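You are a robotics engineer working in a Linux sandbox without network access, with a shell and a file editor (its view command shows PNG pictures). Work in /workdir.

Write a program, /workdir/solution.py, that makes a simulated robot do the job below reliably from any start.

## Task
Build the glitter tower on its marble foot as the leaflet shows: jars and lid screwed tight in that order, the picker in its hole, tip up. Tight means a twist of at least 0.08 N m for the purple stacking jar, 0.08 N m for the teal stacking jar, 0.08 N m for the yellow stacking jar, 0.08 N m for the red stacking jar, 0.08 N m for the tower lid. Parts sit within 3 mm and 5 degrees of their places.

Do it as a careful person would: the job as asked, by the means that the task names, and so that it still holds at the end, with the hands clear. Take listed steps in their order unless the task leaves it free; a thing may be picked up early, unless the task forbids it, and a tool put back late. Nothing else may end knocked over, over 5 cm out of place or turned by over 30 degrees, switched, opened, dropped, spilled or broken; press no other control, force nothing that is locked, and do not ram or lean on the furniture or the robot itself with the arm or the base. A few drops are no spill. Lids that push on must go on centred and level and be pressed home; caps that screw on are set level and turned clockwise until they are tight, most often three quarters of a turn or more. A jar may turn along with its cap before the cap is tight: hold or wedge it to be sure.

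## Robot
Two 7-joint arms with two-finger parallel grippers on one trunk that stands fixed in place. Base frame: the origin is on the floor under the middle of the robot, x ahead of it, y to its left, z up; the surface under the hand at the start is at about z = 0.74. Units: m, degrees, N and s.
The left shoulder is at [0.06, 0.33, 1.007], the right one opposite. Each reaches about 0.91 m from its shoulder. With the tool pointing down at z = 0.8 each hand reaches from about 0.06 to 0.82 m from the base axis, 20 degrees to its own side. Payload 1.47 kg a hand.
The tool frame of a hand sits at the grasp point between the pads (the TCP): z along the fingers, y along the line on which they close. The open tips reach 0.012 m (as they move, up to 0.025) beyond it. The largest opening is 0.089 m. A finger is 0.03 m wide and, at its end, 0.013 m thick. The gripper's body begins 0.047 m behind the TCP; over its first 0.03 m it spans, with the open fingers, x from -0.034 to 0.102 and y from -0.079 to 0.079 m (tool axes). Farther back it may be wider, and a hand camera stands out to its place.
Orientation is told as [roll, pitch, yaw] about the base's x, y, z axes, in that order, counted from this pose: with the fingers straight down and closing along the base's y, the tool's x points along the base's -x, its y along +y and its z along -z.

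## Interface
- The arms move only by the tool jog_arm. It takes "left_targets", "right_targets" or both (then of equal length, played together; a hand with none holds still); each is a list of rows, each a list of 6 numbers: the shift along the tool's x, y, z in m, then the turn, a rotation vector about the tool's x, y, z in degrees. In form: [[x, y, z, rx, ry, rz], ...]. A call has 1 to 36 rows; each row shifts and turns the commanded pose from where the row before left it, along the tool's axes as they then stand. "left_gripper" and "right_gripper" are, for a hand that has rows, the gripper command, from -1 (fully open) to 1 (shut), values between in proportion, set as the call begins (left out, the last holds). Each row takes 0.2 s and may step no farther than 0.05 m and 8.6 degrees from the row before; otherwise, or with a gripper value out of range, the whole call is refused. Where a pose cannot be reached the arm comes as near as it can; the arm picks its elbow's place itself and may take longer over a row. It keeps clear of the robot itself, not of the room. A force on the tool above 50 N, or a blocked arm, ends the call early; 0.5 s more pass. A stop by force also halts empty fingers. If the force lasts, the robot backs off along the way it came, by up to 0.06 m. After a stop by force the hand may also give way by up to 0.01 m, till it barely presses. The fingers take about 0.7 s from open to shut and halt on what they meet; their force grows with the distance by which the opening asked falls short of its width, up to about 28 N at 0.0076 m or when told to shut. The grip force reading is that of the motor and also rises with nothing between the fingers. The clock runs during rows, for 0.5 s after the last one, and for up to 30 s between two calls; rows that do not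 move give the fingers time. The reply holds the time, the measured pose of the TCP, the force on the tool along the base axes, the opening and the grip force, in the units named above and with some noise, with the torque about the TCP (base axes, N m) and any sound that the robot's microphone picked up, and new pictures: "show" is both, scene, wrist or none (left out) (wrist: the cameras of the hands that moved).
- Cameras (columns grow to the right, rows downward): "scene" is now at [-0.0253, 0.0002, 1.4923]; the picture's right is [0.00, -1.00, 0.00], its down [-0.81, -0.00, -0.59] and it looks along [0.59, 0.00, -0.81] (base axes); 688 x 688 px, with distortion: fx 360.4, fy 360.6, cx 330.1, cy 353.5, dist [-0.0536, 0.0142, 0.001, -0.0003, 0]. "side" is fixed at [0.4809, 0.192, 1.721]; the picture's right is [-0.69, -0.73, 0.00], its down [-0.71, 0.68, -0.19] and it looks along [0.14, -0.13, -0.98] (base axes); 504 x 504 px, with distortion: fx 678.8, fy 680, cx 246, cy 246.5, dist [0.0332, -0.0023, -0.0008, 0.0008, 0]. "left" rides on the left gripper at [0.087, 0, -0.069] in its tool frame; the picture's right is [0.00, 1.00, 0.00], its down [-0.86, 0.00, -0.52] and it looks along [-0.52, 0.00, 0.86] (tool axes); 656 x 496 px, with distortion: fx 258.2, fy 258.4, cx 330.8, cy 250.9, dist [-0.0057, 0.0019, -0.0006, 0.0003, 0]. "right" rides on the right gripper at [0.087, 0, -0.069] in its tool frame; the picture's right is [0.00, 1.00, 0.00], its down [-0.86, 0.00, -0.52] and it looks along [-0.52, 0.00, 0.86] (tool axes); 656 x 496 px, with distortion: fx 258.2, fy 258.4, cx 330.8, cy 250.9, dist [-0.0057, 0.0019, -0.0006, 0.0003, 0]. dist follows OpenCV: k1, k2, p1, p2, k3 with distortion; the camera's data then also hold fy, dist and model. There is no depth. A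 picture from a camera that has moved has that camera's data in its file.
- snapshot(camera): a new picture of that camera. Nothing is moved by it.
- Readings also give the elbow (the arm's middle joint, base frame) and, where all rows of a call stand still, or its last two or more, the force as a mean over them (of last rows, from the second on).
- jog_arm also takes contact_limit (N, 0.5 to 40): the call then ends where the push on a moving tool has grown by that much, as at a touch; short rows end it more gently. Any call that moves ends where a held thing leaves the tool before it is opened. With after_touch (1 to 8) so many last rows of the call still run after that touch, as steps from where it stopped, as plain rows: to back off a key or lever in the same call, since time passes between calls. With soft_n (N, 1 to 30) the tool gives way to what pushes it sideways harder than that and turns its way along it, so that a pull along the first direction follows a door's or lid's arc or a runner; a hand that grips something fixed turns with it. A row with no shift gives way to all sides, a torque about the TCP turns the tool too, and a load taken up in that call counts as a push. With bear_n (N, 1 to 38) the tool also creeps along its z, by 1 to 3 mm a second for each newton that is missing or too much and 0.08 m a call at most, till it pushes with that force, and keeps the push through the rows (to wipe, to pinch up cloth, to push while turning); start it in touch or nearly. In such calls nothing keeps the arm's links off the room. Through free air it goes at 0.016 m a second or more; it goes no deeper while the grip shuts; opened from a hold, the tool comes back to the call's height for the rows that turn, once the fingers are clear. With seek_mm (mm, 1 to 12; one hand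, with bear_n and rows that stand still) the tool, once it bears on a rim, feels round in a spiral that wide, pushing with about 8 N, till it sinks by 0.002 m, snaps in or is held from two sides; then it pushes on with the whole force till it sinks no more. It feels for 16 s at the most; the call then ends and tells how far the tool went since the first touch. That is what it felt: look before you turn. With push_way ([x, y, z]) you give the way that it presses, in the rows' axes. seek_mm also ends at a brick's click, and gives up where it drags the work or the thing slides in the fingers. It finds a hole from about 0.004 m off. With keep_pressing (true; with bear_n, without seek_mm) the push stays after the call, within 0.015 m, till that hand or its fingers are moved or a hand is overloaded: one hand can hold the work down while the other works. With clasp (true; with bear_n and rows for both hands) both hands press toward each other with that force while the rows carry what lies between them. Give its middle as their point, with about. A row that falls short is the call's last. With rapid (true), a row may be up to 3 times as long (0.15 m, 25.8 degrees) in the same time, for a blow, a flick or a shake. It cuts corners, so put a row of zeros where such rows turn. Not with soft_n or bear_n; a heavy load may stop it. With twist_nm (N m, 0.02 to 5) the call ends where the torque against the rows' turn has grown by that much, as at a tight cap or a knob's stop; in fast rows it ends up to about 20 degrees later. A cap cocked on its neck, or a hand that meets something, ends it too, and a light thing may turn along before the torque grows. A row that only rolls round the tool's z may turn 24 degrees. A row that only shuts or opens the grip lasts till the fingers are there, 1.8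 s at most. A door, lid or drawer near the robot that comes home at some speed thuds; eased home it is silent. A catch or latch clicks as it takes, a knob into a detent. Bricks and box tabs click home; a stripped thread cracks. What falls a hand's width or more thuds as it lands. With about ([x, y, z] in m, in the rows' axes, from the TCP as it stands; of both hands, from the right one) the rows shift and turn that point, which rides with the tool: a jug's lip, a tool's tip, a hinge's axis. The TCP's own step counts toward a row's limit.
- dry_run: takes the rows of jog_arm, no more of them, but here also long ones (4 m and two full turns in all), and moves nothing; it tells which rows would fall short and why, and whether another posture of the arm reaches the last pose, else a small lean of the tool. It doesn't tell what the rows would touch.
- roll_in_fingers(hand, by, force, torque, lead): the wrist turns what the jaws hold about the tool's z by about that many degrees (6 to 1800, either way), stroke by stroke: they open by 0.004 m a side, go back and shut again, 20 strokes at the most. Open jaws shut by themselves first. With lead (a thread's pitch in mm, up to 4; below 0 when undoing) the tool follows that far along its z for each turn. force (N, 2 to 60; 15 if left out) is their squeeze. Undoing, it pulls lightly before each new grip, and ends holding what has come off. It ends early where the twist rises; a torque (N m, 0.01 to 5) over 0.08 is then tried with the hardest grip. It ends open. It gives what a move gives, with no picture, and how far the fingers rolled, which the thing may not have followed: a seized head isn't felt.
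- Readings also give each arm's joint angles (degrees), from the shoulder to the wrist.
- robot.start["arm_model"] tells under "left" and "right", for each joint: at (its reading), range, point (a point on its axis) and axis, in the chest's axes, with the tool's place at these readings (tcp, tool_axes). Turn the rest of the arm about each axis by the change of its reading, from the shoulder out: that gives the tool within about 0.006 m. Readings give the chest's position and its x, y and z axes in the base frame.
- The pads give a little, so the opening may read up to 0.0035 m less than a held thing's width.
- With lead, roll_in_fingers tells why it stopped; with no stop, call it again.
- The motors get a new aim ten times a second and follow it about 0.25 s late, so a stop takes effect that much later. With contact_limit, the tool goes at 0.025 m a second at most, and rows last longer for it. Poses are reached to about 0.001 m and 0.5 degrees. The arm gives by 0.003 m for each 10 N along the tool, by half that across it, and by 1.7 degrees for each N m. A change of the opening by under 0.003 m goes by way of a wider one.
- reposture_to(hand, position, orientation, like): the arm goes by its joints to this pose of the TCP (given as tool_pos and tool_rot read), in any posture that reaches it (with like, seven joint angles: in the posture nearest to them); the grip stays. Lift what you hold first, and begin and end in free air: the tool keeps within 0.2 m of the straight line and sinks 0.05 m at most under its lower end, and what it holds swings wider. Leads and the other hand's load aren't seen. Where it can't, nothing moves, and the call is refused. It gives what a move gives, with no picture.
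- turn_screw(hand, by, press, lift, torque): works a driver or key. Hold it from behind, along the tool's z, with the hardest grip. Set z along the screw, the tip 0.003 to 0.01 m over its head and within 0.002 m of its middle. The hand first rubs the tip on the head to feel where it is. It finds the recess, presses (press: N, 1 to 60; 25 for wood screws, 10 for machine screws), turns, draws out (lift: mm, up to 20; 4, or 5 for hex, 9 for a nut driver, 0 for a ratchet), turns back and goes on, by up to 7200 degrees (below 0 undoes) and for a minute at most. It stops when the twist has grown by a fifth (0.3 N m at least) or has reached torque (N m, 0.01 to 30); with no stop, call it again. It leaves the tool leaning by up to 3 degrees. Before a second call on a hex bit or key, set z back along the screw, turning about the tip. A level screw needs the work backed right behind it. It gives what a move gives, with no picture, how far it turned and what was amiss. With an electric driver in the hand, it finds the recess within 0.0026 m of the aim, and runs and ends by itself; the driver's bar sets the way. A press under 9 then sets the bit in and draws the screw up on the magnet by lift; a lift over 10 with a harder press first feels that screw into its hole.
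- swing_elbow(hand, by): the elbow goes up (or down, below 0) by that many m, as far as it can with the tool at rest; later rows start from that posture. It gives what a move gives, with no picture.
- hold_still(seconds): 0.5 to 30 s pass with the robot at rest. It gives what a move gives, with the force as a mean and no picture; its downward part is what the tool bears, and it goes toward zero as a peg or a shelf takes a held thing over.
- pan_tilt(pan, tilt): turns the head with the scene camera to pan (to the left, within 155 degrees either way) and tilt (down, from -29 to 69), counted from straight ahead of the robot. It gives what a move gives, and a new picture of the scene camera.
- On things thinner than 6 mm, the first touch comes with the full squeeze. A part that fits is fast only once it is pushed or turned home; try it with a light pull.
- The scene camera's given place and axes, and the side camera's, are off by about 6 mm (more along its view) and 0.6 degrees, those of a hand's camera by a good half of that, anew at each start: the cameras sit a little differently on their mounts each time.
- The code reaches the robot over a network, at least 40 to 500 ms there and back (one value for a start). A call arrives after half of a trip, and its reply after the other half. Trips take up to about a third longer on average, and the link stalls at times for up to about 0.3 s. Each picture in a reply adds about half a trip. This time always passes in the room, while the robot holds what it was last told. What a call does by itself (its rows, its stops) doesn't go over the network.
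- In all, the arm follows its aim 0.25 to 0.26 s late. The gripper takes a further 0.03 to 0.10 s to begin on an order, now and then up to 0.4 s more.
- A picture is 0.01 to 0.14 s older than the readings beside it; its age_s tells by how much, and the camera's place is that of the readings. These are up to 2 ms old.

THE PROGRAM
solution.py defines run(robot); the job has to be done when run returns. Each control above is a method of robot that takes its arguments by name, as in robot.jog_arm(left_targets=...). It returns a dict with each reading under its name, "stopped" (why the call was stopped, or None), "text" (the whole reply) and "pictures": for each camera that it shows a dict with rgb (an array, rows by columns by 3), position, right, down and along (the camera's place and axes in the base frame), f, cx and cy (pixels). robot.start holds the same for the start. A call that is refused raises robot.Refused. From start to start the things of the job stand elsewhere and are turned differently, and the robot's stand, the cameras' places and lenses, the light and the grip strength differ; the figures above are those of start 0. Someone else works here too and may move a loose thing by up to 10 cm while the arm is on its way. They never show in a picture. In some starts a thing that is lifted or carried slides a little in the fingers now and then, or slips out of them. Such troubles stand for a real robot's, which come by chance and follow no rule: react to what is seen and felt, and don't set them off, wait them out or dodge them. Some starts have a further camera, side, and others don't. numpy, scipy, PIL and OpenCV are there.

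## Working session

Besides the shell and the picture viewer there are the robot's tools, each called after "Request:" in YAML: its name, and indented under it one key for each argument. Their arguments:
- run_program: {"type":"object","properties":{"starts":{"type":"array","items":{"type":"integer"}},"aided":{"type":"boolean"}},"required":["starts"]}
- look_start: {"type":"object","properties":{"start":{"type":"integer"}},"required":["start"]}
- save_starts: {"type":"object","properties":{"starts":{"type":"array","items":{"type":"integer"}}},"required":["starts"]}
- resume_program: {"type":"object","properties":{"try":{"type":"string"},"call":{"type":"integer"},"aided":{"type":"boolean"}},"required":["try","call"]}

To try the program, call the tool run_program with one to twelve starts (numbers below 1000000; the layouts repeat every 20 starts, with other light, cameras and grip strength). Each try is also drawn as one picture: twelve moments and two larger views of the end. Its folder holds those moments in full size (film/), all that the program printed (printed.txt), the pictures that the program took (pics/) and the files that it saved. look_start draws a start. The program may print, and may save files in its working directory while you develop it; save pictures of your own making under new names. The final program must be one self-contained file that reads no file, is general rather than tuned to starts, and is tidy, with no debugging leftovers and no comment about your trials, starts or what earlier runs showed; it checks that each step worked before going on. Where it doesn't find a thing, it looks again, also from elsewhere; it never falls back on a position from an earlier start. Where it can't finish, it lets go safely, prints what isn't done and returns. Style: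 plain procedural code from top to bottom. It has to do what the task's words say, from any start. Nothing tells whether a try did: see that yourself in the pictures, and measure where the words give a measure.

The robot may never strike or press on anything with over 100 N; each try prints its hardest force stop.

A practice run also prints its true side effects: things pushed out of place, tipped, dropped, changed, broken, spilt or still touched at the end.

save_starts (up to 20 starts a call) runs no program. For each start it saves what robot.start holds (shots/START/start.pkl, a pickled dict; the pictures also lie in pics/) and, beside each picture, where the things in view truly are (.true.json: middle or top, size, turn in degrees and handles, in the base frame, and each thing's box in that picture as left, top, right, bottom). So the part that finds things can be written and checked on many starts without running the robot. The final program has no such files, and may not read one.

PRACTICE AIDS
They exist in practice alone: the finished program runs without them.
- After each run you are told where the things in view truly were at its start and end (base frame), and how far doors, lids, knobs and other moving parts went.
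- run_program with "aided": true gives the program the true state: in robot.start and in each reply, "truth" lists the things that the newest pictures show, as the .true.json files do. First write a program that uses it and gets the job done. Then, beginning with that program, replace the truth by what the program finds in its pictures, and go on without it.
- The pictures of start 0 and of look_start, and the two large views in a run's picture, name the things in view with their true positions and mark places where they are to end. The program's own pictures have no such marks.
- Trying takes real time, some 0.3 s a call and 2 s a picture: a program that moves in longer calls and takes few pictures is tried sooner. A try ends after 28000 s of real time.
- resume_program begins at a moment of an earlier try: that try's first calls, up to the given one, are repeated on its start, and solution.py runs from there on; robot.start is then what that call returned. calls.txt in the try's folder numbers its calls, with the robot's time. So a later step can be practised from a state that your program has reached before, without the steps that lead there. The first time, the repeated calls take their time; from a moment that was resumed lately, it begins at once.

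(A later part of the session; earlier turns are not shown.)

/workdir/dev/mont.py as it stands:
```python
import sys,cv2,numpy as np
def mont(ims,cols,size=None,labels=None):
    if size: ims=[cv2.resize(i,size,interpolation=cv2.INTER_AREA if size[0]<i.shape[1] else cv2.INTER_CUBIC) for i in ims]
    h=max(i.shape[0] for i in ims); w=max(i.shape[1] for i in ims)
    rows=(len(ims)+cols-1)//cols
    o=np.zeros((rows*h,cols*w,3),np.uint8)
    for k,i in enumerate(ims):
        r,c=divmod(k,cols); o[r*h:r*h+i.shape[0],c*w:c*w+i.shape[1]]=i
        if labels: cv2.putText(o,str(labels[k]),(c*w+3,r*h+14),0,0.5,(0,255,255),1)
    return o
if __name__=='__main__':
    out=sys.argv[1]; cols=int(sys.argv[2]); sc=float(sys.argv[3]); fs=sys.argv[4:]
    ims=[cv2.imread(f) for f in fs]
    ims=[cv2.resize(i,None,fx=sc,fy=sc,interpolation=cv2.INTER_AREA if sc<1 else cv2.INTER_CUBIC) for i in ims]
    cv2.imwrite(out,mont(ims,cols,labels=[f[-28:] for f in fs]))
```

```bash
cd /workdir; sed -n 420,860p dev/main.py
```

```text
    score, middle, axis = max((fit_fallen(views, masks, name, guess) for guess in guesses), key=lambda fit: fit[0], default=(0, None, None))
    if score < 0.45:
        return None
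    if name == "lid" and abs(axis[2]) > 0.85:
        middle[2] += LID_HEIGHT / 2 - extent(name, axis[2])
        upside_down = sum(hollow(view, middle, middle[2] + LID_HEIGHT / 2) for view in views) >= 2
        axis = np.array([0, 0, -1.0 if upside_down else 1.0])
    return middle, axis


def calibrate(views):
    """Correct each camera's mount so that its sightings of the jars agree with all others; gives whether there were enough."""
    cameras = sorted({view["camera"] for view in views})
    marks, newest, sightings = [], {}, []
    for view in views:
        eye, axes = camera_frame(view)
        for name in STACK[:-1]:
            place = find_round(view, name)
            if place is None:
                continue
            if name not in newest or gap(place, marks[newest[name]]) > 0.04:
                newest[name] = len(marks)
                marks.append(place[:2])
            ray = (lift(place[:2], TABLE + JAR_HEIGHT - 0.0005) - eye) @ axes
            sightings.append((cameras.index(view["camera"]), newest[name], view["place"], view["axes"], ray[:2] / ray[2]))
    if len(sightings) < 8:
        return False
    camera, mark, places, axes, rays = (np.array(column) for column in zip(*sightings))

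    def misses(x):
        fixes, points = x[:6 * len(cameras)].reshape(-1, 6), x[6 * len(cameras):].reshape(-1, 2)
        local = np.einsum("ni,nij->nj", lift(points[mark], TABLE + JAR_HEIGHT - 0.0005) - places, axes) - fixes[camera, :3]
        local = Rotation.from_rotvec(fixes[camera, 3:]).apply(local, inverse=True)
        return np.r_[((local[:, :2] / local[:, 2:] - rays) / 0.0007).ravel(), (fixes / np.repeat([0.006, 0.012], 3)).ravel()]

    solution = least_squares(misses, np.r_[np.zeros(6 * len(cameras)), np.ravel(marks)], loss="soft_l1", x_scale=0.001).x
    mounts.update(zip(cameras, solution[:6 * len(cameras)].reshape(-1, 6)))
    return True


# ---------------------------------------------------------------- free room
MAP_STEP = 0.005
MAP = grid(AREA, MAP_STEP)


def part_distance(name, place, xy):
    """Distance on the table's plane from points to a part (the picker with its rest)."""
    local = turned(xy - place[:2], -place[2])
    if name == "foot":
        return box_distance(local, FOOT_HALF)
    if name == "picker":
        return box_distance(local - [0.057, 0], [0.058, 0.016])
    return np.linalg.norm(local, axis=-1) - RADIUS


def update_maps(view):
    """Note the bare table in a view. What stands on it or behind it, and is no part of the job, is an obstacle."""
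    table = maps.setdefault("table", np.zeros(MAP.shape[:2], np.uint8))
    table |= cv2.morphologyEx((sample(view, view["green"], lift(MAP, TABLE)) > 0.6).astype(np.uint8), cv2.MORPH_OPEN, np.ones((5, 5)))
    known = table.copy()
    for name, place in parts.items():
        known |= part_distance(name, place, MAP) < 0.025
    _, labels, stats, _ = cv2.connectedComponentsWithStats(known)
    outline = cv2.findNonZero((labels == 1 + stats[1:, cv2.CC_STAT_AREA].argmax()).astype(np.uint8))
    behind_robot = np.int32([[[0, -40]], [[MAP.shape[1], -40]]])
    top, top_and_front = (cv2.fillConvexPoly(np.zeros_like(known), cv2.convexHull(points), 1)
                          for points in (outline, np.vstack([outline, behind_robot])))
    free = cv2.morphologyEx(known | (top_and_front - top), cv2.MORPH_CLOSE, np.ones((5, 5)))
    maps["top"] = top
    maps["room"] = MAP_STEP * (cv2.distanceTransform(free, cv2.DIST_L2, 5) - cv2.distanceTransform(1 - free, cv2.DIST_L2, 5))


def observe(view):
    """Update all loose parts that a view shows, and give their names."""
    found = {name: find(view, name) for name in ["picker"] + STACK[len(built):] + ([] if built else ["foot"])}
    found = {name: place for name, place in found.items() if place is not None}
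    parts.update(found)
    update_maps(view)
    return set(found)


def gripper_points(opening):
    """Points on the fingers, their links, the body, the camera and the wrist, in the tool's frame."""
    half = opening / 2
    boxes = [(0.015, -0.015, half + 0.013, half, 0.024, 0), (0.015, -0.015, half + 0.022, half, 0, -0.02),
             (0.02, -0.02, half + 0.035, half, -0.02, -0.07), (0.036, -0.036, 0.05, 0, -0.047, -0.15),
             (0.105, 0.036, 0.03, 0, -0.047, -0.1), (0.045, -0.045, 0.045, 0, -0.15, -0.2), (0.05, -0.13, 0.06, 0, -0.2, -0.29)]
    points = np.vstack([np.stack(np.meshgrid(*(np.linspace(a, b, 2 + int((a - b) / 0.015)) for a, b in zip(box[::2], box[1::2]))), -1).reshape(-1, 3)
                        for box in boxes])
    return np.vstack([points, points * [1, -1, 1]])


def clearance(pose, shape, ignore=None, levels=None):
    """The least distance from the gripper at a pose to the parts, a tower of so many levels and all else on the table."""
    points = pose[:3] + shape @ tool_axes(pose).T
    xy, z = points[:, :2], points[:, 2]
    cell = np.clip(np.round((xy - MAP[0, 0]) / MAP_STEP).astype(int), 0, np.array(MAP.shape[:2]) - 1)
    least = np.min(maps["room"][cell[:, 0], cell[:, 1]] + 0.4 * np.maximum(z - TABLE - 0.03, 0))  # the leaflet leans back
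    solids = [(part_distance(name, place, xy), FOOT_TOP if name in ("foot", "picker") else TABLE + height(name))
              for name, place in parts.items() if name != ignore]
    levels = len(built) if levels is None else levels
    if levels and ignore != "tower":
        solids.append((np.linalg.norm(xy - on_foot(SOCKET_X), axis=1) - RADIUS, tower_top(levels)))
    for beside, top in solids:
        least = min(least, np.min(np.where((beside > 0) & (z > top), np.hypot(beside, z - top), np.maximum(beside, z - top))))
    return least


# ---------------------------------------------------------------- moving
def tool_axes(pose):
    return Rotation.from_euler("xyz", pose[3:], degrees=True).as_matrix() * [-1, 1, -1]


def tool(hand):
    return np.array([*state[hand + "_tool_pos"], *state[hand + "_tool_rot"]], float)


def at_height(pose, z):
    return np.array([pose[0], pose[1], z, *pose[3:]])


def bearing(hand, xy):
    return np.degrees(np.arctan2(xy[1] - SHOULDER[hand][1], xy[0] - SHOULDER[hand][0]))


def wrist_roll(hand, pose):
    """The last joint's angle at a pose; it is zero with the hand's camera turned away from the shoulder."""
    return wrap(SIDE[hand] * (pose[5] - bearing(hand, pose)) - 175)


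def stretch(hand, pose):
    """Distance from shoulder to wrist at a pose; the straight arm spans 0.649 m."""
    local = (SHOULDER[hand] - pose[:3]) @ tool_axes(pose) + [0, 0, 0.247]
    return np.hypot(np.hypot(local[0], local[1]) - 0.076, local[2])


def within_reach(hand, pose):
    pose = np.array(pose, float)
    while stretch(hand, pose) > 0.641:
        pose[:2] -= 0.002 * unit(np.radians(bearing(hand, pose)))
    return pose


def aim(hand):
    """The commanded pose. The arm comes to rest up to a millimetre from it, so it is reckoned rather than read."""
    return aims[hand][0].copy() if hand in aims else tool(hand)


def miss(hand, goal):
    """How far the tool is from a pose, a degree counting as a millimetre."""
    error = np.array(goal, float) - tool(hand)
    return max(np.linalg.norm(error[:3]), np.linalg.norm(wrap(error[3:])) / 1000)


def jog(hand, rows, opening=None, **options):
    """Play rows, in as many calls as they need; gives why they were stopped, or None."""
    if opening is not None:
        options[hand + "_gripper"] = 1 - 2 * opening / FULL_OPENING
    for first in range(0, len(rows), 36):
        state.update(robot.jog_arm(**{hand + "_targets": rows[first:first + 36]}, **options))
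        if state["stopped"]:
            break
    if "bear_n" in options:
        aims.pop(hand, None)
    return state["stopped"]


def yaw_change(hand, goal):
    """The turn to a pose's yaw, the way round that the last joint allows."""
    start = aim(hand)
    joint = state[hand + "_joint angles"][6] - SIDE[hand] * (bearing(hand, goal) - bearing(hand, start))
    return min(wrap(goal[5] - start[5]) + np.array([-360, 0, 360]), key=lambda turn: abs(joint + SIDE[hand] * turn))


def move(hand, goal, step=0.03, **options):
    """Go straight to a pose, easing in and out; gives why it was stopped, or None."""
    start = aim(hand)
    change = np.array(goal, float) - start
    change[3:] = wrap(change[3:])
    if abs(change[5]) > 20 or gap(start, goal) > 0.05:
        change[5] = yaw_change(hand, goal)
    count = int(max(np.linalg.norm(change[:3]) / step, np.linalg.norm(change[3:]) / 5.2)) + 1
    share = np.linspace(0, 1, count + 1)
    if "contact_limit" not in options:
        share = share * share * (3 - 2 * share)
    poses = start + share[:, None] * change
    rows = [[*map(float, (b[:3] - a[:3]) @ tool_axes(a)), *map(float, Rotation.from_matrix(tool_axes(a).T @ tool_axes(b)).as_rotvec(degrees=True))]
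            for a, b in zip(poses, poses[1:])]
    stopped = jog(hand, rows, **options)
    reached, doubt = poses[-1], aims.pop(hand, (None, np.ones(6)))[1]
    if stopped:
        reached = start + change * ((tool(hand) - start)[:3] @ change[:3]) / max(change[:3] @ change[:3], 1e-9)
    if miss(hand, reached) < 0.003:
        # Each reading in free air improves the reckoning; doubt counts in a reading's own variance.
        error = tool(hand) - reached
        error[3:] = wrap(error[3:])
        doubt = doubt + 0.01 + np.repeat([doubt[3] * np.sum(change[:3] ** 2) / 0.13 ** 2, 0], 3)
        gain = doubt / (doubt + 1) * (not stopped and np.linalg.norm(state[hand + "_contact_force"]) < 2)
        aims[hand] = (reached + gain * error, doubt * (1 - gain))
    return stopped


def roll(hand, degrees):
    """Turn the tool about its own axis, clockwise as seen from behind if above zero; gives why it was stopped, or None."""
    count, (pose, doubt) = int(abs(degrees) / 20) + 1, aims.pop(hand, (tool(hand), np.ones(6)))
    if not jog(hand, [[0, 0, 0, 0, 0, float(degrees) / count]] * count):
        axes = tool_axes(pose) @ Rotation.from_euler("z", degrees, degrees=True).as_matrix()
        aims[hand] = (np.r_[pose[:3], Rotation.from_matrix(axes * [-1, 1, -1]).as_euler("xyz", degrees=True)], doubt)
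    return state["stopped"]


def reposture(hand, pose, like=None):
    """Go to a pose by the joints, into the given posture or that with the elbow up."""
    like = like or [-SIDE[hand] * bearing(hand, pose), 15, 0, 110, 0, 65, wrist_roll(hand, pose)]
    aims.pop(hand, None)
    try:
        state.update(robot.reposture_to(hand=hand, position=[float(v) for v in pose[:3]],
                                        orientation=[float(v) for v in wrap(np.array(pose[3:], float))], like=[float(v) for v in like]))
    except robot.Refused:
        move(hand, pose)


def safe_height():
    return max(0.85, tower_top(len(built)) + 0.055)


def rise(hand):
    """Go up till the hand and its load clear all the parts."""
    pose = aim(hand)
    if pose[2] < 0.81 and stretch(hand, at_height(pose, safe_height())) > 0.641 and move(hand, at_height(pose, 0.815)):
        return state["stopped"]
    return move(hand, within_reach(hand, at_height(pose, safe_height()))) if pose[2] < safe_height() - 0.005 else None


def parked(hand):
    return gap(tool(hand), PARK[hand]) < 0.02


def park(hand):
    if not parked(hand):
        rise(hand)
        if tool(hand)[2] < 1.0:
            move(hand, within_reach(hand, at_height(tool(hand), 1.0)))
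        reposture(hand, np.array(PARK[hand], float))


def travel(hand, goal, opening=None):
    """Go to a pose over the top of all the parts, with the other arm out of the way; gives why it was stopped, or None."""
    park("right" if hand == "left" else "left")
    goal = within_reach(hand, goal)
    over = within_reach(hand, at_height(goal, max(goal[2], safe_height())))
    if parked(hand):
        reposture(hand, within_reach(hand, at_height(over, 1.02)))
    elif miss(hand, goal) < 0.02:
        return move(hand, goal, opening=opening)
    if rise(hand):
        return state["stopped"]
    # The last joint turns quickly by itself, so it does most of a long turn beforehand.
    turn = yaw_change(hand, over) - (bearing(hand, over) - bearing(hand, aim(hand)))
    if abs(turn) > 45 and np.abs(aim(hand)[3:5]).max() < 2 and roll(hand, -turn) or move(hand, over, opening=opening):
        return state["stopped"]
    if miss(hand, over) > 0.008 or abs(state[hand + "_joint angles"][2]) > 70:
        reposture(hand, over)
    if miss(hand, over) > 0.008:
        return "the arm fell short"
    return move(hand, goal) if miss(hand, goal) > 0.003 else None


def grip(hand, opening):
    jog(hand, STILL * 3, opening)
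    return state[hand + "_grip_width"]


def holding(hand, diameter):
    return -0.0045 < state[hand + "_grip_width"] - diameter < 0.002 and state[hand + "_gripper_force"] > 5


def loaded(hand):
    return state[hand + "_grip_width"] > 0.004 and state[hand + "_gripper_force"] > 5


def lower(hand, z, force, step=0.0012):
    """Go down slowly till the hand touches or is at this height; gives whether it touched."""
    return bool(move(hand, at_height(aim(hand), z), step, contact_limit=force))


def release(hand, opening):
    """Take the push off the load, then open."""
    jog(hand, STILL * 4, bear_n=1)
    grip(hand, opening)


# ---------------------------------------------------------------- finding the parts
def survey():
    for hand in ("right", "left"):
        park(hand)
    views = [make_view("scene", robot.pan_tilt(pan=6, tilt=48)["pictures"]["scene"])]
    observe(views[0])
    for hand in ("right", "left"):
        jars = [parts[name] for name in STACK[:-1] if name in parts] or [np.array([0.55, 0.05])]
        spot = min(jars, key=lambda place: abs(gap(place, SHOULDER[hand]) - 0.56))
        for turn in (60, 140, 220, 300):
            travel(hand, [*spot[:2], 0.89, 0, 0, bearing(hand, spot) + SIDE[hand] * turn], FULL_OPENING)
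            views.append(look(hand))
    spots = list(SEARCH_SPOTS)
    while not calibrate(views):
        if not spots:
            raise Stuck("the jars were not found")
        views += look_around(spots.pop(0))
    maps.clear()
    parts.clear()
    for name in ["foot", "picker"] + STACK:
        places = [place for place in (find(view, name) for view in views) if place is not None]
        if places:
            ends = np.array([place[:2] + 0.1 * unit(place[2]) for place in places])
            apart = np.linalg.norm(ends[:, None] - ends, axis=2)
            parts[name] = places[np.flatnonzero(apart[apart.sum(1).argmin()] < 0.12)[-1]]  # the newest that agrees with most
    for view in views:
        update_maps(view)
    for name in ["foot", "picker"] + STACK:
        if name not in parts:
            search(name, SEARCH_SPOTS[0])


def look_around(xy):
    """Slanting views of a place from three sides."""
    views, shape = [], gripper_points(FULL_OPENING)
    for turn in sorted((60, 180, 300), reverse=state["left_joint angles"][6] > 0):
        yaw = bearing("left", xy) + turn
        poses = [within_reach("left", [*(xy[:2] - back * unit(np.radians(yaw))), 0.95, 0, 0, yaw]) for back in (0.08, 0.04, 0, -0.04, -0.08)]
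        travel("left", max(poses, key=lambda pose: min(clearance(pose, shape), 0.005)), FULL_OPENING)
        views.append(look("left"))
    return views


def search(name, near):
    """Look for a part near a place, then all over the table. If it has fallen over, stand it up."""
    spots = [near, *SEARCH_SPOTS]
    for _ in range(14):
        parts.pop(name, None)
        if not spots:
            break
        spot = spots.pop(0)
        views = look_around(spot)
        places = [place for place in (find(view, name) for view in views) if place is not None]
        for one, other in combinations(places, 2):
            if gap(one, other) < 0.005 and np.cos(one[2] - other[2]) > 0.9:
                parts[name] = other
                observe(views[-1])
                return
        fallen = find_fallen(views, name) if name in STACK else None
        if fallen:
            spots.insert(0, tumble(name, *fallen) if gap(fallen[0], spot) < 0.06 else fallen[0])
        elif places and gap(places[-1], spot) > 0.06:
            spots.insert(0, places[-1])
    raise Stuck(f"the {name} part was not found standing")


# ---------------------------------------------------------------- taking and moving parts
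def finger_drop(pitch):
    """How far below the TCP the lowest corner of a nearly shut finger is."""
    return 0.024 * np.cos(np.radians(pitch)) + 0.015 * np.sin(np.radians(abs(pitch)))


def best_pose(hand, xy, tips_z, pitches, opening, ignore, levels=None):
    """The hand's pose over xy, with its fingertips at tips_z, that best keeps clear and at ease; and its clearance."""
    shape, best = gripper_points(opening), (-np.inf, None, -1.0)
    for pitch, turn in product(pitches, range(-160, 161, 10)):
        pose = np.array([*xy[:2], tips_z + finger_drop(pitch), 0, pitch, bearing(hand, xy) + SIDE[hand] * (turn + 175)])
        reach = stretch(hand, at_height(pose, pose[2] + 0.045))
        if reach > 0.638 or pitch > 25 and abs(turn) > 40:
            continue
        room = clearance(pose, shape, ignore, levels)
        merit = min(room, 0.02) - 0.0002 * pitch - 0.00002 * abs(turn) - 0.0003 * max(abs(turn) - 130, 0) - 0.2 * max(reach - 0.615, 0)
        if merit > best[0]:
            best = (merit, pose, room)
    return best[1:]


def tips_above_bottom(name):
    return {"black": FOOT_TOP - SOCKET_FLOOR + 0.002, "lid": 0.003}.get(name, 0.005)


def grasp_pose(hand, name, pitches, levels=None):
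    return best_pose(hand, parts[name], TABLE + tips_above_bottom(name), pitches, JAR_OPENING, name, levels)


def grasp(hand, name, pose, base):
    """Close the hand on an upright jar or lid that stands near a pose, at this height.

    Gives where its bottom's middle is in the tool's frame, or None.
    """
    move(hand, at_height(pose, pose[2] + 0.035))
    place = fit_round(look(hand), name, pose, base)
    if place is None or gap(place, pose) > 0.003 or move(hand, np.r_[place[:2], pose[2:]], 0.004, contact_limit=6):
        return None
    grip(hand, 0)
    if not holding(hand, 2 * RADIUS):
        grip(hand, JAR_OPENING)
        return None
    pose = tool(hand)
    return (lift(place[:2], base) - pose[:3]) @ tool_axes(pose) * [1, 0, 1]


def take(hand, name, pose):
    """Grip a jar or the lid on the table. Gives where its bottom's middle is in the tool's frame, or None."""
    if travel(hand, at_height(pose, pose[2] + 0.045), JAR_OPENING):
        return None
    if name not in observe(look(hand)):
        search(name, pose)
        return None
    if gap(parts[name], pose) > 0.012 or clearance(np.r_[parts[name][:2], pose[2:]], gripper_points(JAR_OPENING), name) < 0.001:
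        return None
    held = grasp(hand, name, np.r_[parts[name][:2], pose[2:]], TABLE)
    if held is not None:
        del parts[name]
    return held


def free_pose(hand, pitch, taker, margin):
    """The hand's pose over a bare place of the table, where the taker can get at a part straight from above."""
    bare = cv2.distanceTransform(maps["table"], cv2.DIST_L2, 5) * MAP_STEP
    for name, place in parts.items():
        bare = np.minimum(bare, part_distance(name, place, MAP))
    if built:
        bare = np.minimum(bare, np.linalg.norm(MAP - on_foot(SOCKET_X), axis=-1) - 0.065)
    reach = {side: np.linalg.norm(MAP - SHOULDER[side][:2], axis=-1) for side in SIDE}
    merit = np.minimum(bare, margin) - 0.03 * np.linalg.norm(MAP - tool(hand)[:2], axis=-1)
    merit[(reach[taker] > 0.66) | (np.minimum(reach[taker], reach[hand]) < 0.45) | (reach[hand] > 0.72)] = -1
    choices = []
    for _ in range(15):
        cell = np.unravel_index(merit.argmax(), merit.shape)
        pose, room = best_pose(hand, MAP[cell], TABLE + 0.003, [pitch], JAR_OPENING, None)
        choices.append((min(room, 0.012, bare[cell] - 0.03), pose))
        merit[np.linalg.norm(MAP - MAP[cell], axis=-1) < 0.035] = -1
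    return max(choices, key=lambda choice: choice[0])[1]


def put_down(hand, pitch, taker="left", margin=0.07):
    """Put what the hand holds, if it still does, on a free place of the table. Gives where the hand let go."""
    for _ in range(3):
```

```bash
cd /workdir; sed -n 860,1300p dev/main.py
```

```text
    for _ in range(3):
        if loaded(hand) and not travel(hand, at_height(free_pose(hand, pitch, taker, margin), TABLE + 0.055)):
            lower(hand, TABLE + 0.012, 3, 0.002)
            break
    pose = aim(hand)
    grip(hand, JAR_OPENING)
    move(hand, pose - np.r_[0.03 * tool_axes(pose)[:, 2], 0, 0, 0])
    return pose[:2] + 0.015 * tool_axes(pose)[:2, 2]


def tumble(name, middle, axis):
    """Take a fallen part across its axis, turn it toward upright by up to a quarter turn and put it on a free place.

    Gives where to look for it next.
    """
    opening, best = 0.066, (-np.inf, None, None, None)
    shape, pitches = gripper_points(opening), np.arange(PITCH_RANGE[0], PITCH_RANGE[1] + 1, 10)
    for hand, pitch, turn, higher in product(SIDE, pitches[:-2], range(-160, 161, 10), (0, 0.006, 0.012)):
        pose = np.array([0, 0, 0, 0, pitch, bearing(hand, middle) + SIDE[hand] * (turn + 175)], float)
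        askew = abs(axis @ tool_axes(pose)[:, 1])
        pose[:3] = middle - 0.008 * tool_axes(pose)[:, 2]
        pose[2] = max(pose[2], TABLE + 0.002 + finger_drop(pitch)) + higher
        if 0.3 < askew < 0.97 or stretch(hand, at_height(pose, pose[2] + 0.045)) > 0.638 or pitch > 25 and abs(turn) > 40:
            continue
        # The tilts at which it could be let go: best is upright, next best on its side, else it is only moved.
        lean = np.degrees(np.arctan2(-axis[:2] @ unit(np.radians(pose[5])), axis[2]))
        tilts = np.abs(wrap(lean + pitch - pitches))
        costs = np.minimum(np.where(tilts < 35, 0.2 * tilts, 99), np.where(np.abs(tilts - 90) < 15, 40 + np.abs(tilts - 90), 99))
        costs = (costs if askew < 0.3 else 99) + 0.01 * np.abs(pitches)
        room = clearance(pose, shape)
        merit = 500 * min(room, 0.012) - costs.min() - 20 * min(askew, 1 - askew) - 0.02 * abs(pitch) - 1000 * higher - 3 * (hand == "right")
        if room > 0.002 and merit > best[0]:
            best = (merit, hand, pose, pitches[costs.argmin()])
    _, hand, pose, pitch = best
    if hand is None:
        raise Stuck(f"the fallen {name} part can't be reached")
    if travel(hand, at_height(pose, pose[2] + 0.045), opening) or move(hand, pose, 0.004, contact_limit=5):
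        return middle
    grip(hand, 0)
    return put_down(hand, pitch)


def bring_near(name):
    """Move a part that the left hand can't take from above to a free place where it can."""
    for hand in ("left", "right"):
        pose, room = grasp_pose(hand, name, range(0, 46, 5))
        if room > 0.003:
            if take(hand, name, pose) is not None:
                put_aside(hand, name, pose[4])
            return
    raise Stuck(f"the {name} part can't be reached")


def put_aside(hand, name, pitch):
    """Stand the held part on a free place; if it has left the hand on the way, look for it."""
    spot = put_down(hand, pitch)
    if tool(hand)[2] < TABLE + 0.08:
        parts[name] = np.r_[spot, 0]
    else:
        search(name, spot)


def foot_excess():
    """By how much the foot is too far off for the left arm to work on it from above."""
    return max(gap(on_foot(SOCKET_X), SHOULDER["left"]) - 0.68, gap(on_foot(HOLE_X), SHOULDER["left"]) - 0.70)


def bring_foot_near():
    """Hook the shut fingers into the socket and draw the foot closer, if the arm can't work on it from above."""
    for _ in range(6):
        socket, excess = on_foot(SOCKET_X), foot_excess()
        if excess <= 0:
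            return
        pose, room = best_pose("left", socket, FOOT_TOP - 0.006, range(20, 41, 5), 0, "tower")
        if pose is None:
            break
        pose[5] = bearing("left", socket) + 180
        travel("left", at_height(pose, pose[2] + 0.025), 0)
        if "foot" not in observe(look("left")):
            search("foot", socket)
        if gap(on_foot(SOCKET_X), socket) > 0.003:
            continue
        move("left", at_height(pose, pose[2] + 0.01))
        if lower("left", pose[2], 5):
            continue
        pull = unit(np.radians(pose[5])) * (excess + 0.032)
        move("left", np.r_[pose[:2] + pull, pose[2:]], 0.004, contact_limit=25)
        move("left", np.r_[tool("left")[:2] - 0.004 * unit(np.radians(pose[5])), pose[2:]])
        rise("left")
        if "foot" not in observe(look("left")):
            search("foot", socket)
    raise Stuck("the foot is out of reach")


# ---------------------------------------------------------------- building
def turning_range(axis, z):
    """The yaws at which a clockwise stroke over the tower begins and ends."""
    shape = gripper_points(JAR_OPENING)
    yaws = bearing("left", axis) + 175 + np.arange(135, -136, -15)
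    rooms = np.array([clearance(np.array([*axis[:2], z, 0, 0, yaw]), shape, "tower") for yaw in yaws])
    free = np.r_[False, rooms >= min(0.004, np.median(rooms)), False]
    first, last = max(np.flatnonzero(free[1:] != free[:-1]).reshape(-1, 2), key=np.ptp)
    return yaws[first], yaws[last - 1]


def find_axis(view):
    """Correct the foot's place by the socket or the top of the tower; gives whether that was seen."""
    if not built:
        place = find(view, "foot")
        if place is not None:
            parts["foot"] = place
        return place is not None
    place = find_round(view, built[-1], seat(len(built) - 1), on_foot(SOCKET_X))
    if place is not None:
        parts["foot"][:2] += place[:2] - on_foot(SOCKET_X)
    return place is not None


def feel_in(pose, step, deepest, force, entered):
    """Lower the load from a pose till it touches, then from a little to each side, till it has entered."""
    for probe in PROBES:
        above = pose + np.r_[tool_axes(pose)[:, :2] @ probe * step, 0, 0, 0]
        if miss("left", above) > 0.001:
            move("left", above, 0.012)
        touched = lower("left", deepest, force)
        if touched and loaded("left") and entered():
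            return True
        move("left", at_height(aim("left"), pose[2]), 0.012)
        if not touched or not loaded("left"):
            break
    return False


def twist(degrees, **options):
    """Turn the held part; gives whether the torque ended that."""
    count = int(abs(degrees) / 15) + 1
    aims.pop("left", None)
    return "torque" in (jog("left", STILL * 2 + [[0, 0, 0, 0, 0, float(degrees) / count]] * count, **options) or "")


def sinks_by_thread(degrees):
    """Turn the held part under a light push; gives whether it went down or up as on a thread."""
    start = tool("left")[2]
    twist(degrees, bear_n=8, twist_nm=0.3)
    return (start - tool("left")[2]) / degrees > 0.45 * THREAD_DEPTH / THREAD_TURN and loaded("left")


def thread_takes(stroke):
    """Turn the held part on the neck, part of the way back and on again. If it doesn't follow the thread, turn it free."""
    turned_on = 0
    for degrees in (stroke, -stroke / 2, stroke / 2):
        turned_on += degrees
        if not sinks_by_thread(degrees):
            twist(-turned_on - 20, bear_n=8, twist_nm=0.3)
            jog("left", STILL * 4, bear_n=1)
            return False
    return True


def set_on(name, held):
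    """Carry the held part over, and lower it into the socket or start it on the top jar's thread. Gives whether that worked."""
    level, gripped = len(built), look("left")
    for _ in range(5):
        axis = on_foot(SOCKET_X)
        if not built and foot_excess() > 0:
            return False
        first, last = turning_range(axis, seat(level) + held[2]) if built else [bearing("left", axis) + 180] * 2
        if travel("left", [*axis, tower_top(level) + held[2] + 0.05, 0, 0, first]) or not holding("left", 2 * RADIUS):
            return False
        view = look("left")
        if has_slid(gripped, view) or not find_axis(view):
            return False
        if gap(on_foot(SOCKET_X), axis) > 0.008:
            continue
        rim = tower_top(level) + held[2]
        pose = np.array([*on_foot(SOCKET_X), rim + 0.005, 0, 0, first])
        pose[:2] -= (tool_axes(pose) @ held)[:2]
        if move("left", pose, 0.006, contact_limit=5) or not holding("left", 2 * RADIUS):
            return False
        view = look("left")
        if has_slid(gripped, view):
            return False
        if built:
            return feel_in(pose, 0.0013, rim - 0.009, 3, lambda: thread_takes(first - last))
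        place = fit_foot(view, parts["foot"])
        if place is not None and gap(place, parts["foot"]) < 0.003:
            return feel_in(pose, 0.0017, rim - 0.015, 6, lambda: tool("left")[2] < rim - 0.0055)
    return False


def start_where_it_fell(name):
    """If the part has slipped out right over its place and stands there, grip it again. Gives whether it is in or started."""
    axis, base = on_foot(SOCKET_X), seat(len(built)) + THREAD_DEPTH * bool(built)
    if loaded("left") or gap(tool("left"), axis) > 0.03:
        return False
    z = base + finger_drop(0) + tips_above_bottom(name)
    first, last = turning_range(axis, z)
    travel("left", [*axis, z + 0.06, 0, 0, first], JAR_OPENING)
    place = fit_round(look("left"), name, axis, base)
    if place is None or gap(place, axis) > 0.004 or grasp("left", name, np.array([*place[:2], z, 0, 0, first]), base) is None:
        return False
    return not built or thread_takes(first - last)


def press(force):
    """Push down on the held part, in steps that don't overshoot, and keep the hand from drifting sideways as it does."""
    start = tool("left")
    for _ in range(6):
        missing = force - state["left_contact_force"][2]
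        if missing < 2 or tool("left")[2] < start[2] - 0.002:
            return
        shift = np.r_[0.7 * (start - tool("left"))[:2], -missing / 2800] @ tool_axes(start)
        jog("left", [[*map(float, shift / 3), 0, 0, 0]] * 3 + STILL * 2)


def screw_down(name):
    """Run the started part down its thread, then tighten it. The push on it keeps the tower from turning along."""
    axis, z = on_foot(SOCKET_X), seat(len(built)) + finger_drop(0) + tips_above_bottom(name)
    first, last = turning_range(axis, z)
    done = first - last
    for _ in range(9):
        release("left", JAR_OPENING)
        roll("left", -yaw_change("left", [*axis, 0, 0, 0, first]))
        move("left", [*axis, z + 0.001 + THREAD_DEPTH * max(0, 1 - done / THREAD_TURN), 0, 0, first])
        grip("left", 0)
        if not holding("left", 2 * RADIUS):
            break
        if done < THREAD_TURN:
            twist(first - last, bear_n=8, twist_nm=0.3)
        else:
            press(22)
            # Fingers that have slid down onto the jar below would feel its drag instead of the thread.
            if twist(first - last, twist_nm=TIGHT) and tool("left")[2] > z - tips_above_bottom(name) + 0.0005:
                return
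        done += first - last
    release("left", JAR_OPENING)
    raise Stuck(f"the {name} part did not get tight")


def check_top():
    """Make sure that the last part stands where it belongs."""
    for turn in (None, 120, 240, 60):
        axis = on_foot(SOCKET_X)
        yaw = aim("left")[5] if turn is None else bearing("left", axis) + turn
        travel("left", [*axis, tower_top(len(built)) + 0.07, 0, 0, yaw])
        if find_axis(look("left")):
            return
    raise Stuck(f"the {built[-1]} part is not on the tower")


def make_takeable(name, level):
    """See that the left hand will be able to take a part from above when the tower has so many levels."""
    for _ in range(8):
        pose, room = grasp_pose("left", name, [0], level)
        if room > 0.003:
            return pose
        bring_near(name)
    raise Stuck(f"the {name} part could not be brought within reach")


def add_level(name):
    for _ in range(12):
        if not built:
            bring_foot_near()
        held = take("left", name, make_takeable(name, len(built)))
        if held is None:
            continue
        if set_on(name, held) or start_where_it_fell(name):
            if built:
                screw_down(name)
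            release("left", JAR_OPENING)
            built.append(name)
            check_top()
            return
        refused = loaded("left")
        put_aside("left", name, 0)
        if refused and not built:
            search("foot", parts["foot"])
    raise Stuck(f"the {name} part could not be set on")


# ---------------------------------------------------------------- the picker
def take_picker():
    """Pick the picker up across its shaft. Gives how far ahead of the right TCP it lies, with the camera toward its butt; or None.

    If the right hand can't take it so, the left hand lays it down where it can.
    """
    place = parts["picker"]
    for hand, flip in (("right", 0), ("left", 0), ("left", 180)):
        pose = np.array([*(place[:2] + 0.04 * unit(place[2])), max(place[3] + 0.017, TABLE + 0.0255), 0, 0, np.degrees(place[2]) + flip])
        pose[5] += SIDE[hand] * (np.clip(wrist_roll(hand, pose), -165, 165) - wrist_roll(hand, pose))
        if stretch(hand, at_height(pose, pose[2] + 0.04)) < 0.641 and clearance(pose, gripper_points(PICKER_OPENING), "picker") > 0.002:
            break
    else:
        raise Stuck("the picker can't be reached")
    if travel(hand, at_height(pose, pose[2] + 0.04), PICKER_OPENING):
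        return None
    if "picker" not in observe(look(hand)):
        search("picker", pose)
        return None
    if np.abs((parts["picker"] - place)[[0, 1, 3]]).max() > 0.0015 or move(hand, pose, 0.004, contact_limit=5):
        return None
    grip(hand, 0)
    if not holding(hand, 2 * PICKER_RADIUS):
        grip(hand, PICKER_OPENING)
        return None
    del parts["picker"]
    if hand == "right":
        return tool(hand)[2] - place[3]
    search("picker", put_down(hand, 0, "right", 0.09))
    return None


def hand_over(reach):
    """Pass the picker, which lies so far ahead of the right TCP, to the left hand, butt forward along the fingers.

    Gives whether the left hand holds it.
    """
    offer = np.array([0.5, -0.02, 1.0, 0, -45, 90])
    if rise("right") or move("right", np.r_[offer[:3], aim("right")[3:]]):
        return False
    reposture("right", offer, [34, 5, -12, 125, 55, 51, 76])
    if not holding("right", 2 * PICKER_RADIUS):
        return False
    pose = tool("right")
    tipward, ahead = -tool_axes(pose)[:, 0], tool_axes(pose)[:, 2]
    meet = np.array([*(pose[:3] + reach * ahead + 0.046 * tipward), 45, 0, 180])
    grip("left", 0.04)
    reposture("left", meet + np.r_[0.07 * tipward, 0, 0, 0], [40, 5, -10, 120, 55, 48, -5])
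    move("left", meet, 0.004, contact_limit=5)
    grip("left", 0)
    grip("right", 0.04)
    move("right", aim("right") - np.r_[0.06 * ahead, 0, 0, 0])
    park("right")
    return holding("left", 2 * PICKER_RADIUS)


def insert_picker():
    """Lower the picker into its hole, with the hand's thin side toward the tower. Gives whether it went in."""
    pose = np.array([*on_foot(HOLE_X), FOOT_TOP + 0.11, 0, 0, np.degrees(parts["foot"][2]) + 180])
    pose[5] += np.clip(wrist_roll("left", pose), -150, 150) - wrist_roll("left", pose)
    if move("left", [*aim("left")[:2], 1.03, 0, 0, 180]) or travel("left", at_height(pose, 1.03)) or move("left", pose):
        return False
    for shift in (0.008, -0.008, 0):
        hole = find_hole(look("left"))
        if hole is not None:
            break
        move("left", pose + np.r_[shift * tool_axes(pose)[:, 1], 0, 0, 0])
    else:
        return False
    # A touch on the foot beside the hole tells how far the picker sticks out of the fingers.
    pose[:2] = hole
    move("left", pose + np.r_[0.012 * tool_axes(pose)[:, 1], 0, 0, 0])
    if not lower("left", FOOT_TOP + 0.06, 3, 0.002) or not loaded("left"):
        return False
    rim = tool("left")[2]
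    move("left", at_height(aim("left"), rim + 0.003))
    return feel_in(at_height(pose, rim + 0.003), 0.0015, rim - 0.024, 4, lambda: tool("left")[2] < rim - 0.008)


def picker_stands():
    """Whether the picker's shaft is seen rising from the hole. Seen so steeply it looks paler and redder."""
    pose = at_height(aim("left"), 0.93)
    move("left", pose)
    view = look("left")
    shaft = lift(np.tile(pose[:2] + np.outer([-0.002, 0, 0.002], tool_axes(pose)[:2, 1]), (8, 1, 1)), FOOT_TOP + np.linspace(0.02, 0.05, 8)[:, None])
    orange = ramp(view["saturation"], 0.2, 0.3) * ramp(np.abs(view["hue"] + 43), 28, 22)
    return sample(view, orange, shaft).max(1).mean() > 0.6


def stand_picker():
    for _ in range(14):
        reach = take_picker()
        if reach is None:
            continue
        if hand_over(reach) and any(loaded("left") and insert_picker() for _ in range(2)):
            release("left", PICKER_OPENING)
            if picker_stands():
                return
        hand = "left" if loaded("left") or parked("right") else "right"
        search("picker", put_down(hand, PITCH_RANGE[1], "right", 0.09) if loaded(hand) else tool(hand))
    raise Stuck("the picker is not in its hole")


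# ---------------------------------------------------------------- the job
def build():
    bring_foot_near()
    for level, name in enumerate(STACK):
        make_takeable(name, level)
    for name in STACK:
        add_level(name)
    stand_picker()


def let_go():
    """Put down what the hands still hold and take them clear."""
    for hand in sorted(SIDE, key=loaded, reverse=True):
        if loaded(hand) and gap(tool(hand), on_foot(SOCKET_X)) < 0.01 and tool(hand)[2] < tower_top(len(built)) + 0.04:
            release(hand, JAR_OPENING)
        elif loaded(hand):
            put_down(hand, PITCH_RANGE[1] if hand == "left" and built == STACK else 0)
        park(hand)


def run(given_robot):
    global robot
    robot = given_robot
    for store in (state, parts, built, aims, mounts, table_rgb, maps):
        store.clear()
    state.update(robot.start)
    try:
        survey()
        build()
        print("Done: the tower is screwed together and the picker stands in its hole.")
    except (Stuck, robot.Refused) as reason:
        print(f"Not done: {', '.join(STACK[len(built):] + ['picker'])} not in place, because {reason}.")
    let_go()
```

```bash
cd /workdir; cat dev/debug.py; echo ------; cat dev/x2.py; echo ------; cat dev/runs.py; echo -----; cat dev/slips.py; cat dev/build.sh; ls dev; ls runs 2>/dev/null | tail -20; ls
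```

```text
# ================= debug hooks (development only)
import pickle, functools, time as _time
_last = {}
_STORES = ('parts', 'built', 'aims', 'mounts', 'table_rgb', 'maps')
def _fmt(v):
    if isinstance(v, np.ndarray): return '[' + ' '.join('%.4f' % x if abs(x) < 2 else '%.0f' % x for x in v.ravel()[:8]) + ']'
    if isinstance(v, (tuple, list)): return '(' + ','.join(_fmt(x) for x in v[:6]) + ')'
    if isinstance(v, dict): return '{..}'
    if isinstance(v, float): return '%.4f' % v
    return str(v)[:70]
_log = open('trace.txt', 'w')
_depth = [0]
def _say(*a):
    _log.write('%6.1f #%d ' % (state.get('time_s', 0), _calls[0]) + '  ' * _depth[0] + ' '.join(map(str, a)) + '\n'); _log.flush()
def _trace(f):
    @functools.wraps(f)
    def g(*a, **k):
        if f.__name__ in ('add_level', 'stand_picker', 'bring_foot_near', 'search'):
            pickle.dump({n: globals()[n] for n in _STORES}, open('state_%d.pkl' % _calls[0], 'wb'))
        _say('>', f.__name__, *map(_fmt, a), *('%s=%s' % (n, _fmt(v)) for n, v in k.items())); _depth[0] += 1
        try: r = f(*a, **k)
        finally: _depth[0] -= 1
        _say('<', f.__name__, _fmt(r)); return r
    return g
def _result(f):
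    @functools.wraps(f)
    def g(*a, **k):
        r = f(*a, **k)
        if not _quiet[0]: _say('=', f.__name__, *map(_fmt, a), '->', _fmt(r))
        return r
    return g
_quiet = [0]
def _mute(f):
    @functools.wraps(f)
    def g(*a, **k):
        _quiet[0] += 1
        try: r = f(*a, **k)
        finally: _quiet[0] -= 1
        if f.__name__ == 'observe': _say('= observe', ' '.join('%s%s' % (n, _fmt(parts[n]) if n in parts else '') for n in sorted(r)))
        if f.__name__ == 'calibrate': _say('= mounts', {c: (m[:3] * 1000).round(1).tolist() + np.degrees(m[3:]).round(2).tolist() for c, m in mounts.items()})
        return r
    return g
_calls = [0]
class _Spy:
    def __init__(s, r): s._r = r; s.start = r.start; s.Refused = r.Refused
    def __getattr__(s, n):
        def f(**k):
            try: r = getattr(s._r, n)(**k)
            except s.Refused as e:
                _say('REFUSED', n, e); raise
            _calls[0] += 1
            h = k.get('hand') or ('left' if 'left_targets' in k else 'right' if 'right_targets' in k else None)
            o = {a: (round(b, 2) if isinstance(b, float) else b) for a, b in k.items() if 'targets' not in a and a not in ('hand', 'position', 'orientation', 'like')}
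            t = ''
            if h:
                t = '%s n%d %s r%s F%s T%s w%s g%s q%s' % (h[0], len(k.get(h + '_targets', [])), r[h + '_tool_pos'], r[h + '_tool_rot'], r[h + '_contact_force'], r[h + '_torque'], r[h + '_grip_width'], r[h + '_gripper_force'], [round(x) for x in r[h + '_joint angles']])
                t = t.replace(', ', ',')
            x = [l[:200] for l in r['text'].split('\n') if l and not l.startswith(('time_s', 'left_', 'right_', 'chest', 'head pan', 'left joints', 'right joints', 'truth', 'taken', 'stopped: None'))] if h else []
            _say(n[:4], t, o or '', *(['!!'] + x if x else []))
            if 'truth' in r and n == 'snapshot':
                T = r['truth']; T = T['things'] if isinstance(T, dict) else T
                for x in T:
                    v = (x['centre'], x.get('tilt'), x.get('yaw'))
                    if _last.get(x['name']) != v and 'leaflet' not in x['name'] and 'switch' not in x['name']:
                        _last[x['name']] = v; _say('   TRUE', x['name'], *v)
            return r
        return f
for _n in ('survey search take bring_near bring_foot_near set_on screw_down add_level stand_picker park take_picker hand_over insert_picker put_down feel_in let_go check_top tumble put_aside thread_takes press start_where_it_fell').split():
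    if _n in globals(): globals()[_n] = _trace(globals()[_n])
for _n in 'fit_round fit_foot find_axis grasp_pose free_pose has_slid sinks_by_thread find_hole find_fallen picker_stands'.split():
    if _n in globals(): globals()[_n] = _result(globals()[_n])
for _n in 'observe calibrate'.split(): globals()[_n] = _mute(globals()[_n])
_run = run
def run(r):
    t = _time.time(); c = _time.process_time()
    try: _run(_Spy(r))
    finally:
        print('cpu', round(_time.time() - t), round(_time.process_time() - c), 'built', len(built))
        if 'room' in maps: cv2.imwrite('room.png', cv2.resize(np.dstack([np.clip(128 + maps['room'] * 1500, 0, 255), maps['table'] * 200, (maps['room'] < 0) * 255]).astype(np.uint8)[::-1, ::-1], None, fx=2, fy=2))
------

# ---- experiment: knock parts over on purpose before the job
_FLIPS = {(0.4204, 0.1936): [('lid', 2)], (0.4597, 0.2719): [('black', 1), ('black', 2)], (0.3942, 0.2426): [('teal', 2), ('purple', 1)], (0.4849, 0.396): [('lid', 1), ('red', 1)]}
_build = build
def build():
    p = robot.start['left_tool_pos']
    for name, n in _FLIPS.get((p[0], p[1]), []):
        make_takeable(name, 0)
        pose = grasp_pose('left', name, [0])[0]
        travel('left', at_height(pose, pose[2] + 0.045), JAR_OPENING); observe(look('left'))
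        place = parts.pop(name)
        _say('FLIP', name, n)
        spot = tumble(name, lift(place[:2], TABLE + height(name) / 2), lift(unit(np.radians(bearing('left', place))), 0))
        if n == 2:
            f = find_fallen(look_around(spot), name)
            if f and abs(f[1][2]) < 0.5:
                axis = f[1]
                if name == 'lid': axis = axis * np.sign(axis[:2] @ -unit(np.radians(bearing('left', spot)))) 
                spot = tumble(name, f[0], -axis)
        _say('FLIPPED', name, n)
        search(name, spot)
    _build()

_DROPS = {(0.3832, 0.0806): {0: 0.02, 1: 0.0, 3: 0.03, 5: 0.01}, (0.3721, 0.1226): {'hand': 1, 'insert': 1}}
_feel_in, _hand_over, _insert = feel_in, hand_over, insert_picker
def _drops():
    p = robot.start['left_tool_pos']; return _DROPS.get((p[0], p[1]), {})
def feel_in(pose, *a):
    if len(built) in _drops():
        _say('DROP', len(built)); move('left', at_height(pose, pose[2] + _drops().pop(len(built)))); grip('left', 0.05); return False
    return _feel_in(pose, *a)
def hand_over(r):
    if _drops().pop('hand', 0):
        _say('DROP picker'); move('right', aim('right') + np.r_[-0.02, 0.05, 0.12, 0, 0, 0]); grip('right', 0.03); return False
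    return _hand_over(r)
def insert_picker():
    if _drops().pop('insert', 0):
        _say('DROP picker 2'); move('left', [*aim('left')[:2], 1.03, 0, 0, 180]); move('left', [*(on_foot(HOLE_X) + [-0.03, 0.07]), 0.95, 0, 0, 180]); grip('left', 0.03); return False
    return _insert()
------
import glob,re,pickle,sys,json,cv2,numpy as np
sys.path.insert(0,'/workdir/dev')
from geo import load
import main as m
from mont import mont
def rdir(p): return sorted(glob.glob('/workdir/runs/'+p+'*'),key=len)[0]+'/'
def pics(p):
    R=rdir(p); fs=[f for f in sorted(glob.glob(R+'pics/*.png'),key=lambda f:int(f.split('/')[-1].split('_')[0])) if '/000_' not in f]
    calls=[int(re.search(r'#(\d+)',l).group(1)) for l in open(R+'trace.txt') if re.search(r'#\d+ +(snap|pan_) ',l)]
    return dict(zip(calls,fs))
def restore(p,call=10**9):
    R=rdir(p); fs=sorted(glob.glob(R+'state_*.pkl'),key=lambda f:int(f.split('_')[-1][:-4]))
    if not fs:
        for n in ('parts','built','aims','mounts','table_rgb','maps'): getattr(m,n).clear()
        l=[x for x in open(R+'trace.txt') if '= mounts' in x][0]
        m.mounts.update({k:np.r_[np.array(v[:3])/1000,np.radians(v[3:])] for k,v in eval(l.split('= mounts')[1]).items()})
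        for c in sorted(pics(p))[:9]: m.observe(view(p,c))
        return
    f=([f for f in fs if int(f.split('_')[-1][:-4])<=call] or fs[:1])[-1]
    for n,v in pickle.load(open(f,'rb')).items():
        s=getattr(m,n); s.clear(); (s.extend if isinstance(v,list) else s.update)(v)
def view(p,call):
    f=pics(p)[call]; v=m.make_view(f.split('_')[-1][:-4],load(f)); v['file']=f; return v
def px(v,P):
    H,W=v['white'].shape; U,V=np.meshgrid(np.arange(W,dtype=np.float32),np.arange(H,dtype=np.float32))
    P=np.atleast_2d(P); return np.stack([m.sample(v,U,P[None])[0],m.sample(v,V,P[None])[0]],-1)
def crop(v,P,r=70,k=4,marks=(),gain=1.3):
    rgb=cv2.copyMakeBorder(cv2.imread(v['file']),r,r,r,r,0).astype(np.float32); c=px(v,P)[0].astype(int)
    im=cv2.resize(np.clip(rgb[c[1]:c[1]+2*r,c[0]:c[0]+2*r]*gain,0,255).astype(np.uint8),None,fx=k,fy=k,interpolation=cv2.INTER_CUBIC)
    for pts,col in marks:
        for q in px(v,pts): cv2.circle(im,tuple(((q-c+r+.5)*k).astype(int).tolist()),1,col,-1)
    return im
-----
import re,sys,glob
n=0;N={}
for p in sys.argv[1:]:
  for f in sorted(glob.glob('/workdir/runs/'+p+'/trace.txt')):
    run=f.split('/')[-2]; w={'l':0,'r':0}; t0={}; ctx=''; n+=1; prev={}
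    for l in open(f):
        c=re.search(r'> (set_on|screw_down|put_down|hand_over|insert_picker|bring_near|tumble) ?([a-z]*)',l)
        if c: ctx=c.group(1)+' '+c.group(2); N[c.group(1)]=N.get(c.group(1),0)+1
        b=re.search(r'([\d.]+) #(\d+) +(jog_|repo) ([lr]) n\d+ (\[.*?\]) r(\[.*?\]).* w([\d.-]+) g([\d.-]+)',l)
        if not b: continue
        h=b.group(4); W,g=float(b.group(7)),float(b.group(8)); t=float(b.group(1))
        if "_gripper': 1.0" in l and W>0.004: t0[h]=t
        if w[h] and W<0.004 and '_gripper' not in l: print(run,'#'+b.group(2),ctx,'after %.0fs'%(t-t0.get(h,0)),prev[h],'->',b.group(5),b.group(3),l.count('thud'))
        w[h]=W>0.004 and g>5; prev[h]=b.group(5)
print(n,N)
#!/bin/sh
cd /workdir && cat dev/main.py dev/debug.py $1 > solution.py && python3 -m py_compile solution.py
build.sh
col.py
collect.py
data.py
debug.py
geo.py
kin.py
lay.py
lib0.py
main.py
main_v1.py
main_v2.py
main_v3.py
mont.py
offs.py
offs2.py
offs3.py
offs4.py
resume.sh
runs.py
slide.py
slips.py
strokes.py
t1.py
t10.py
t11.py
t12.py
t13.py
t14.py
t15.py
t16.py
t17.py
t18.py
t19.py
t2.py
t20.py
t21.py
t22.py
t23.py
t3.py
t4.py
t5.py
t6.py
t7.py
t8.py
t9.py
touch.py
tr.sh
vis.py
x1.py
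x2.py
024_start13
024_start3
024_start4
024_start5
024_start6
024_start7
024_start8
024_start9
025_start0
025_start10
025_start12
025_start14
025_start15
025_start16
025_start17
025_start2
025_start6
025_start7
025_start8
025_start9
__pycache__
dev
pics
runs
shots
solution.py
start0
v
```

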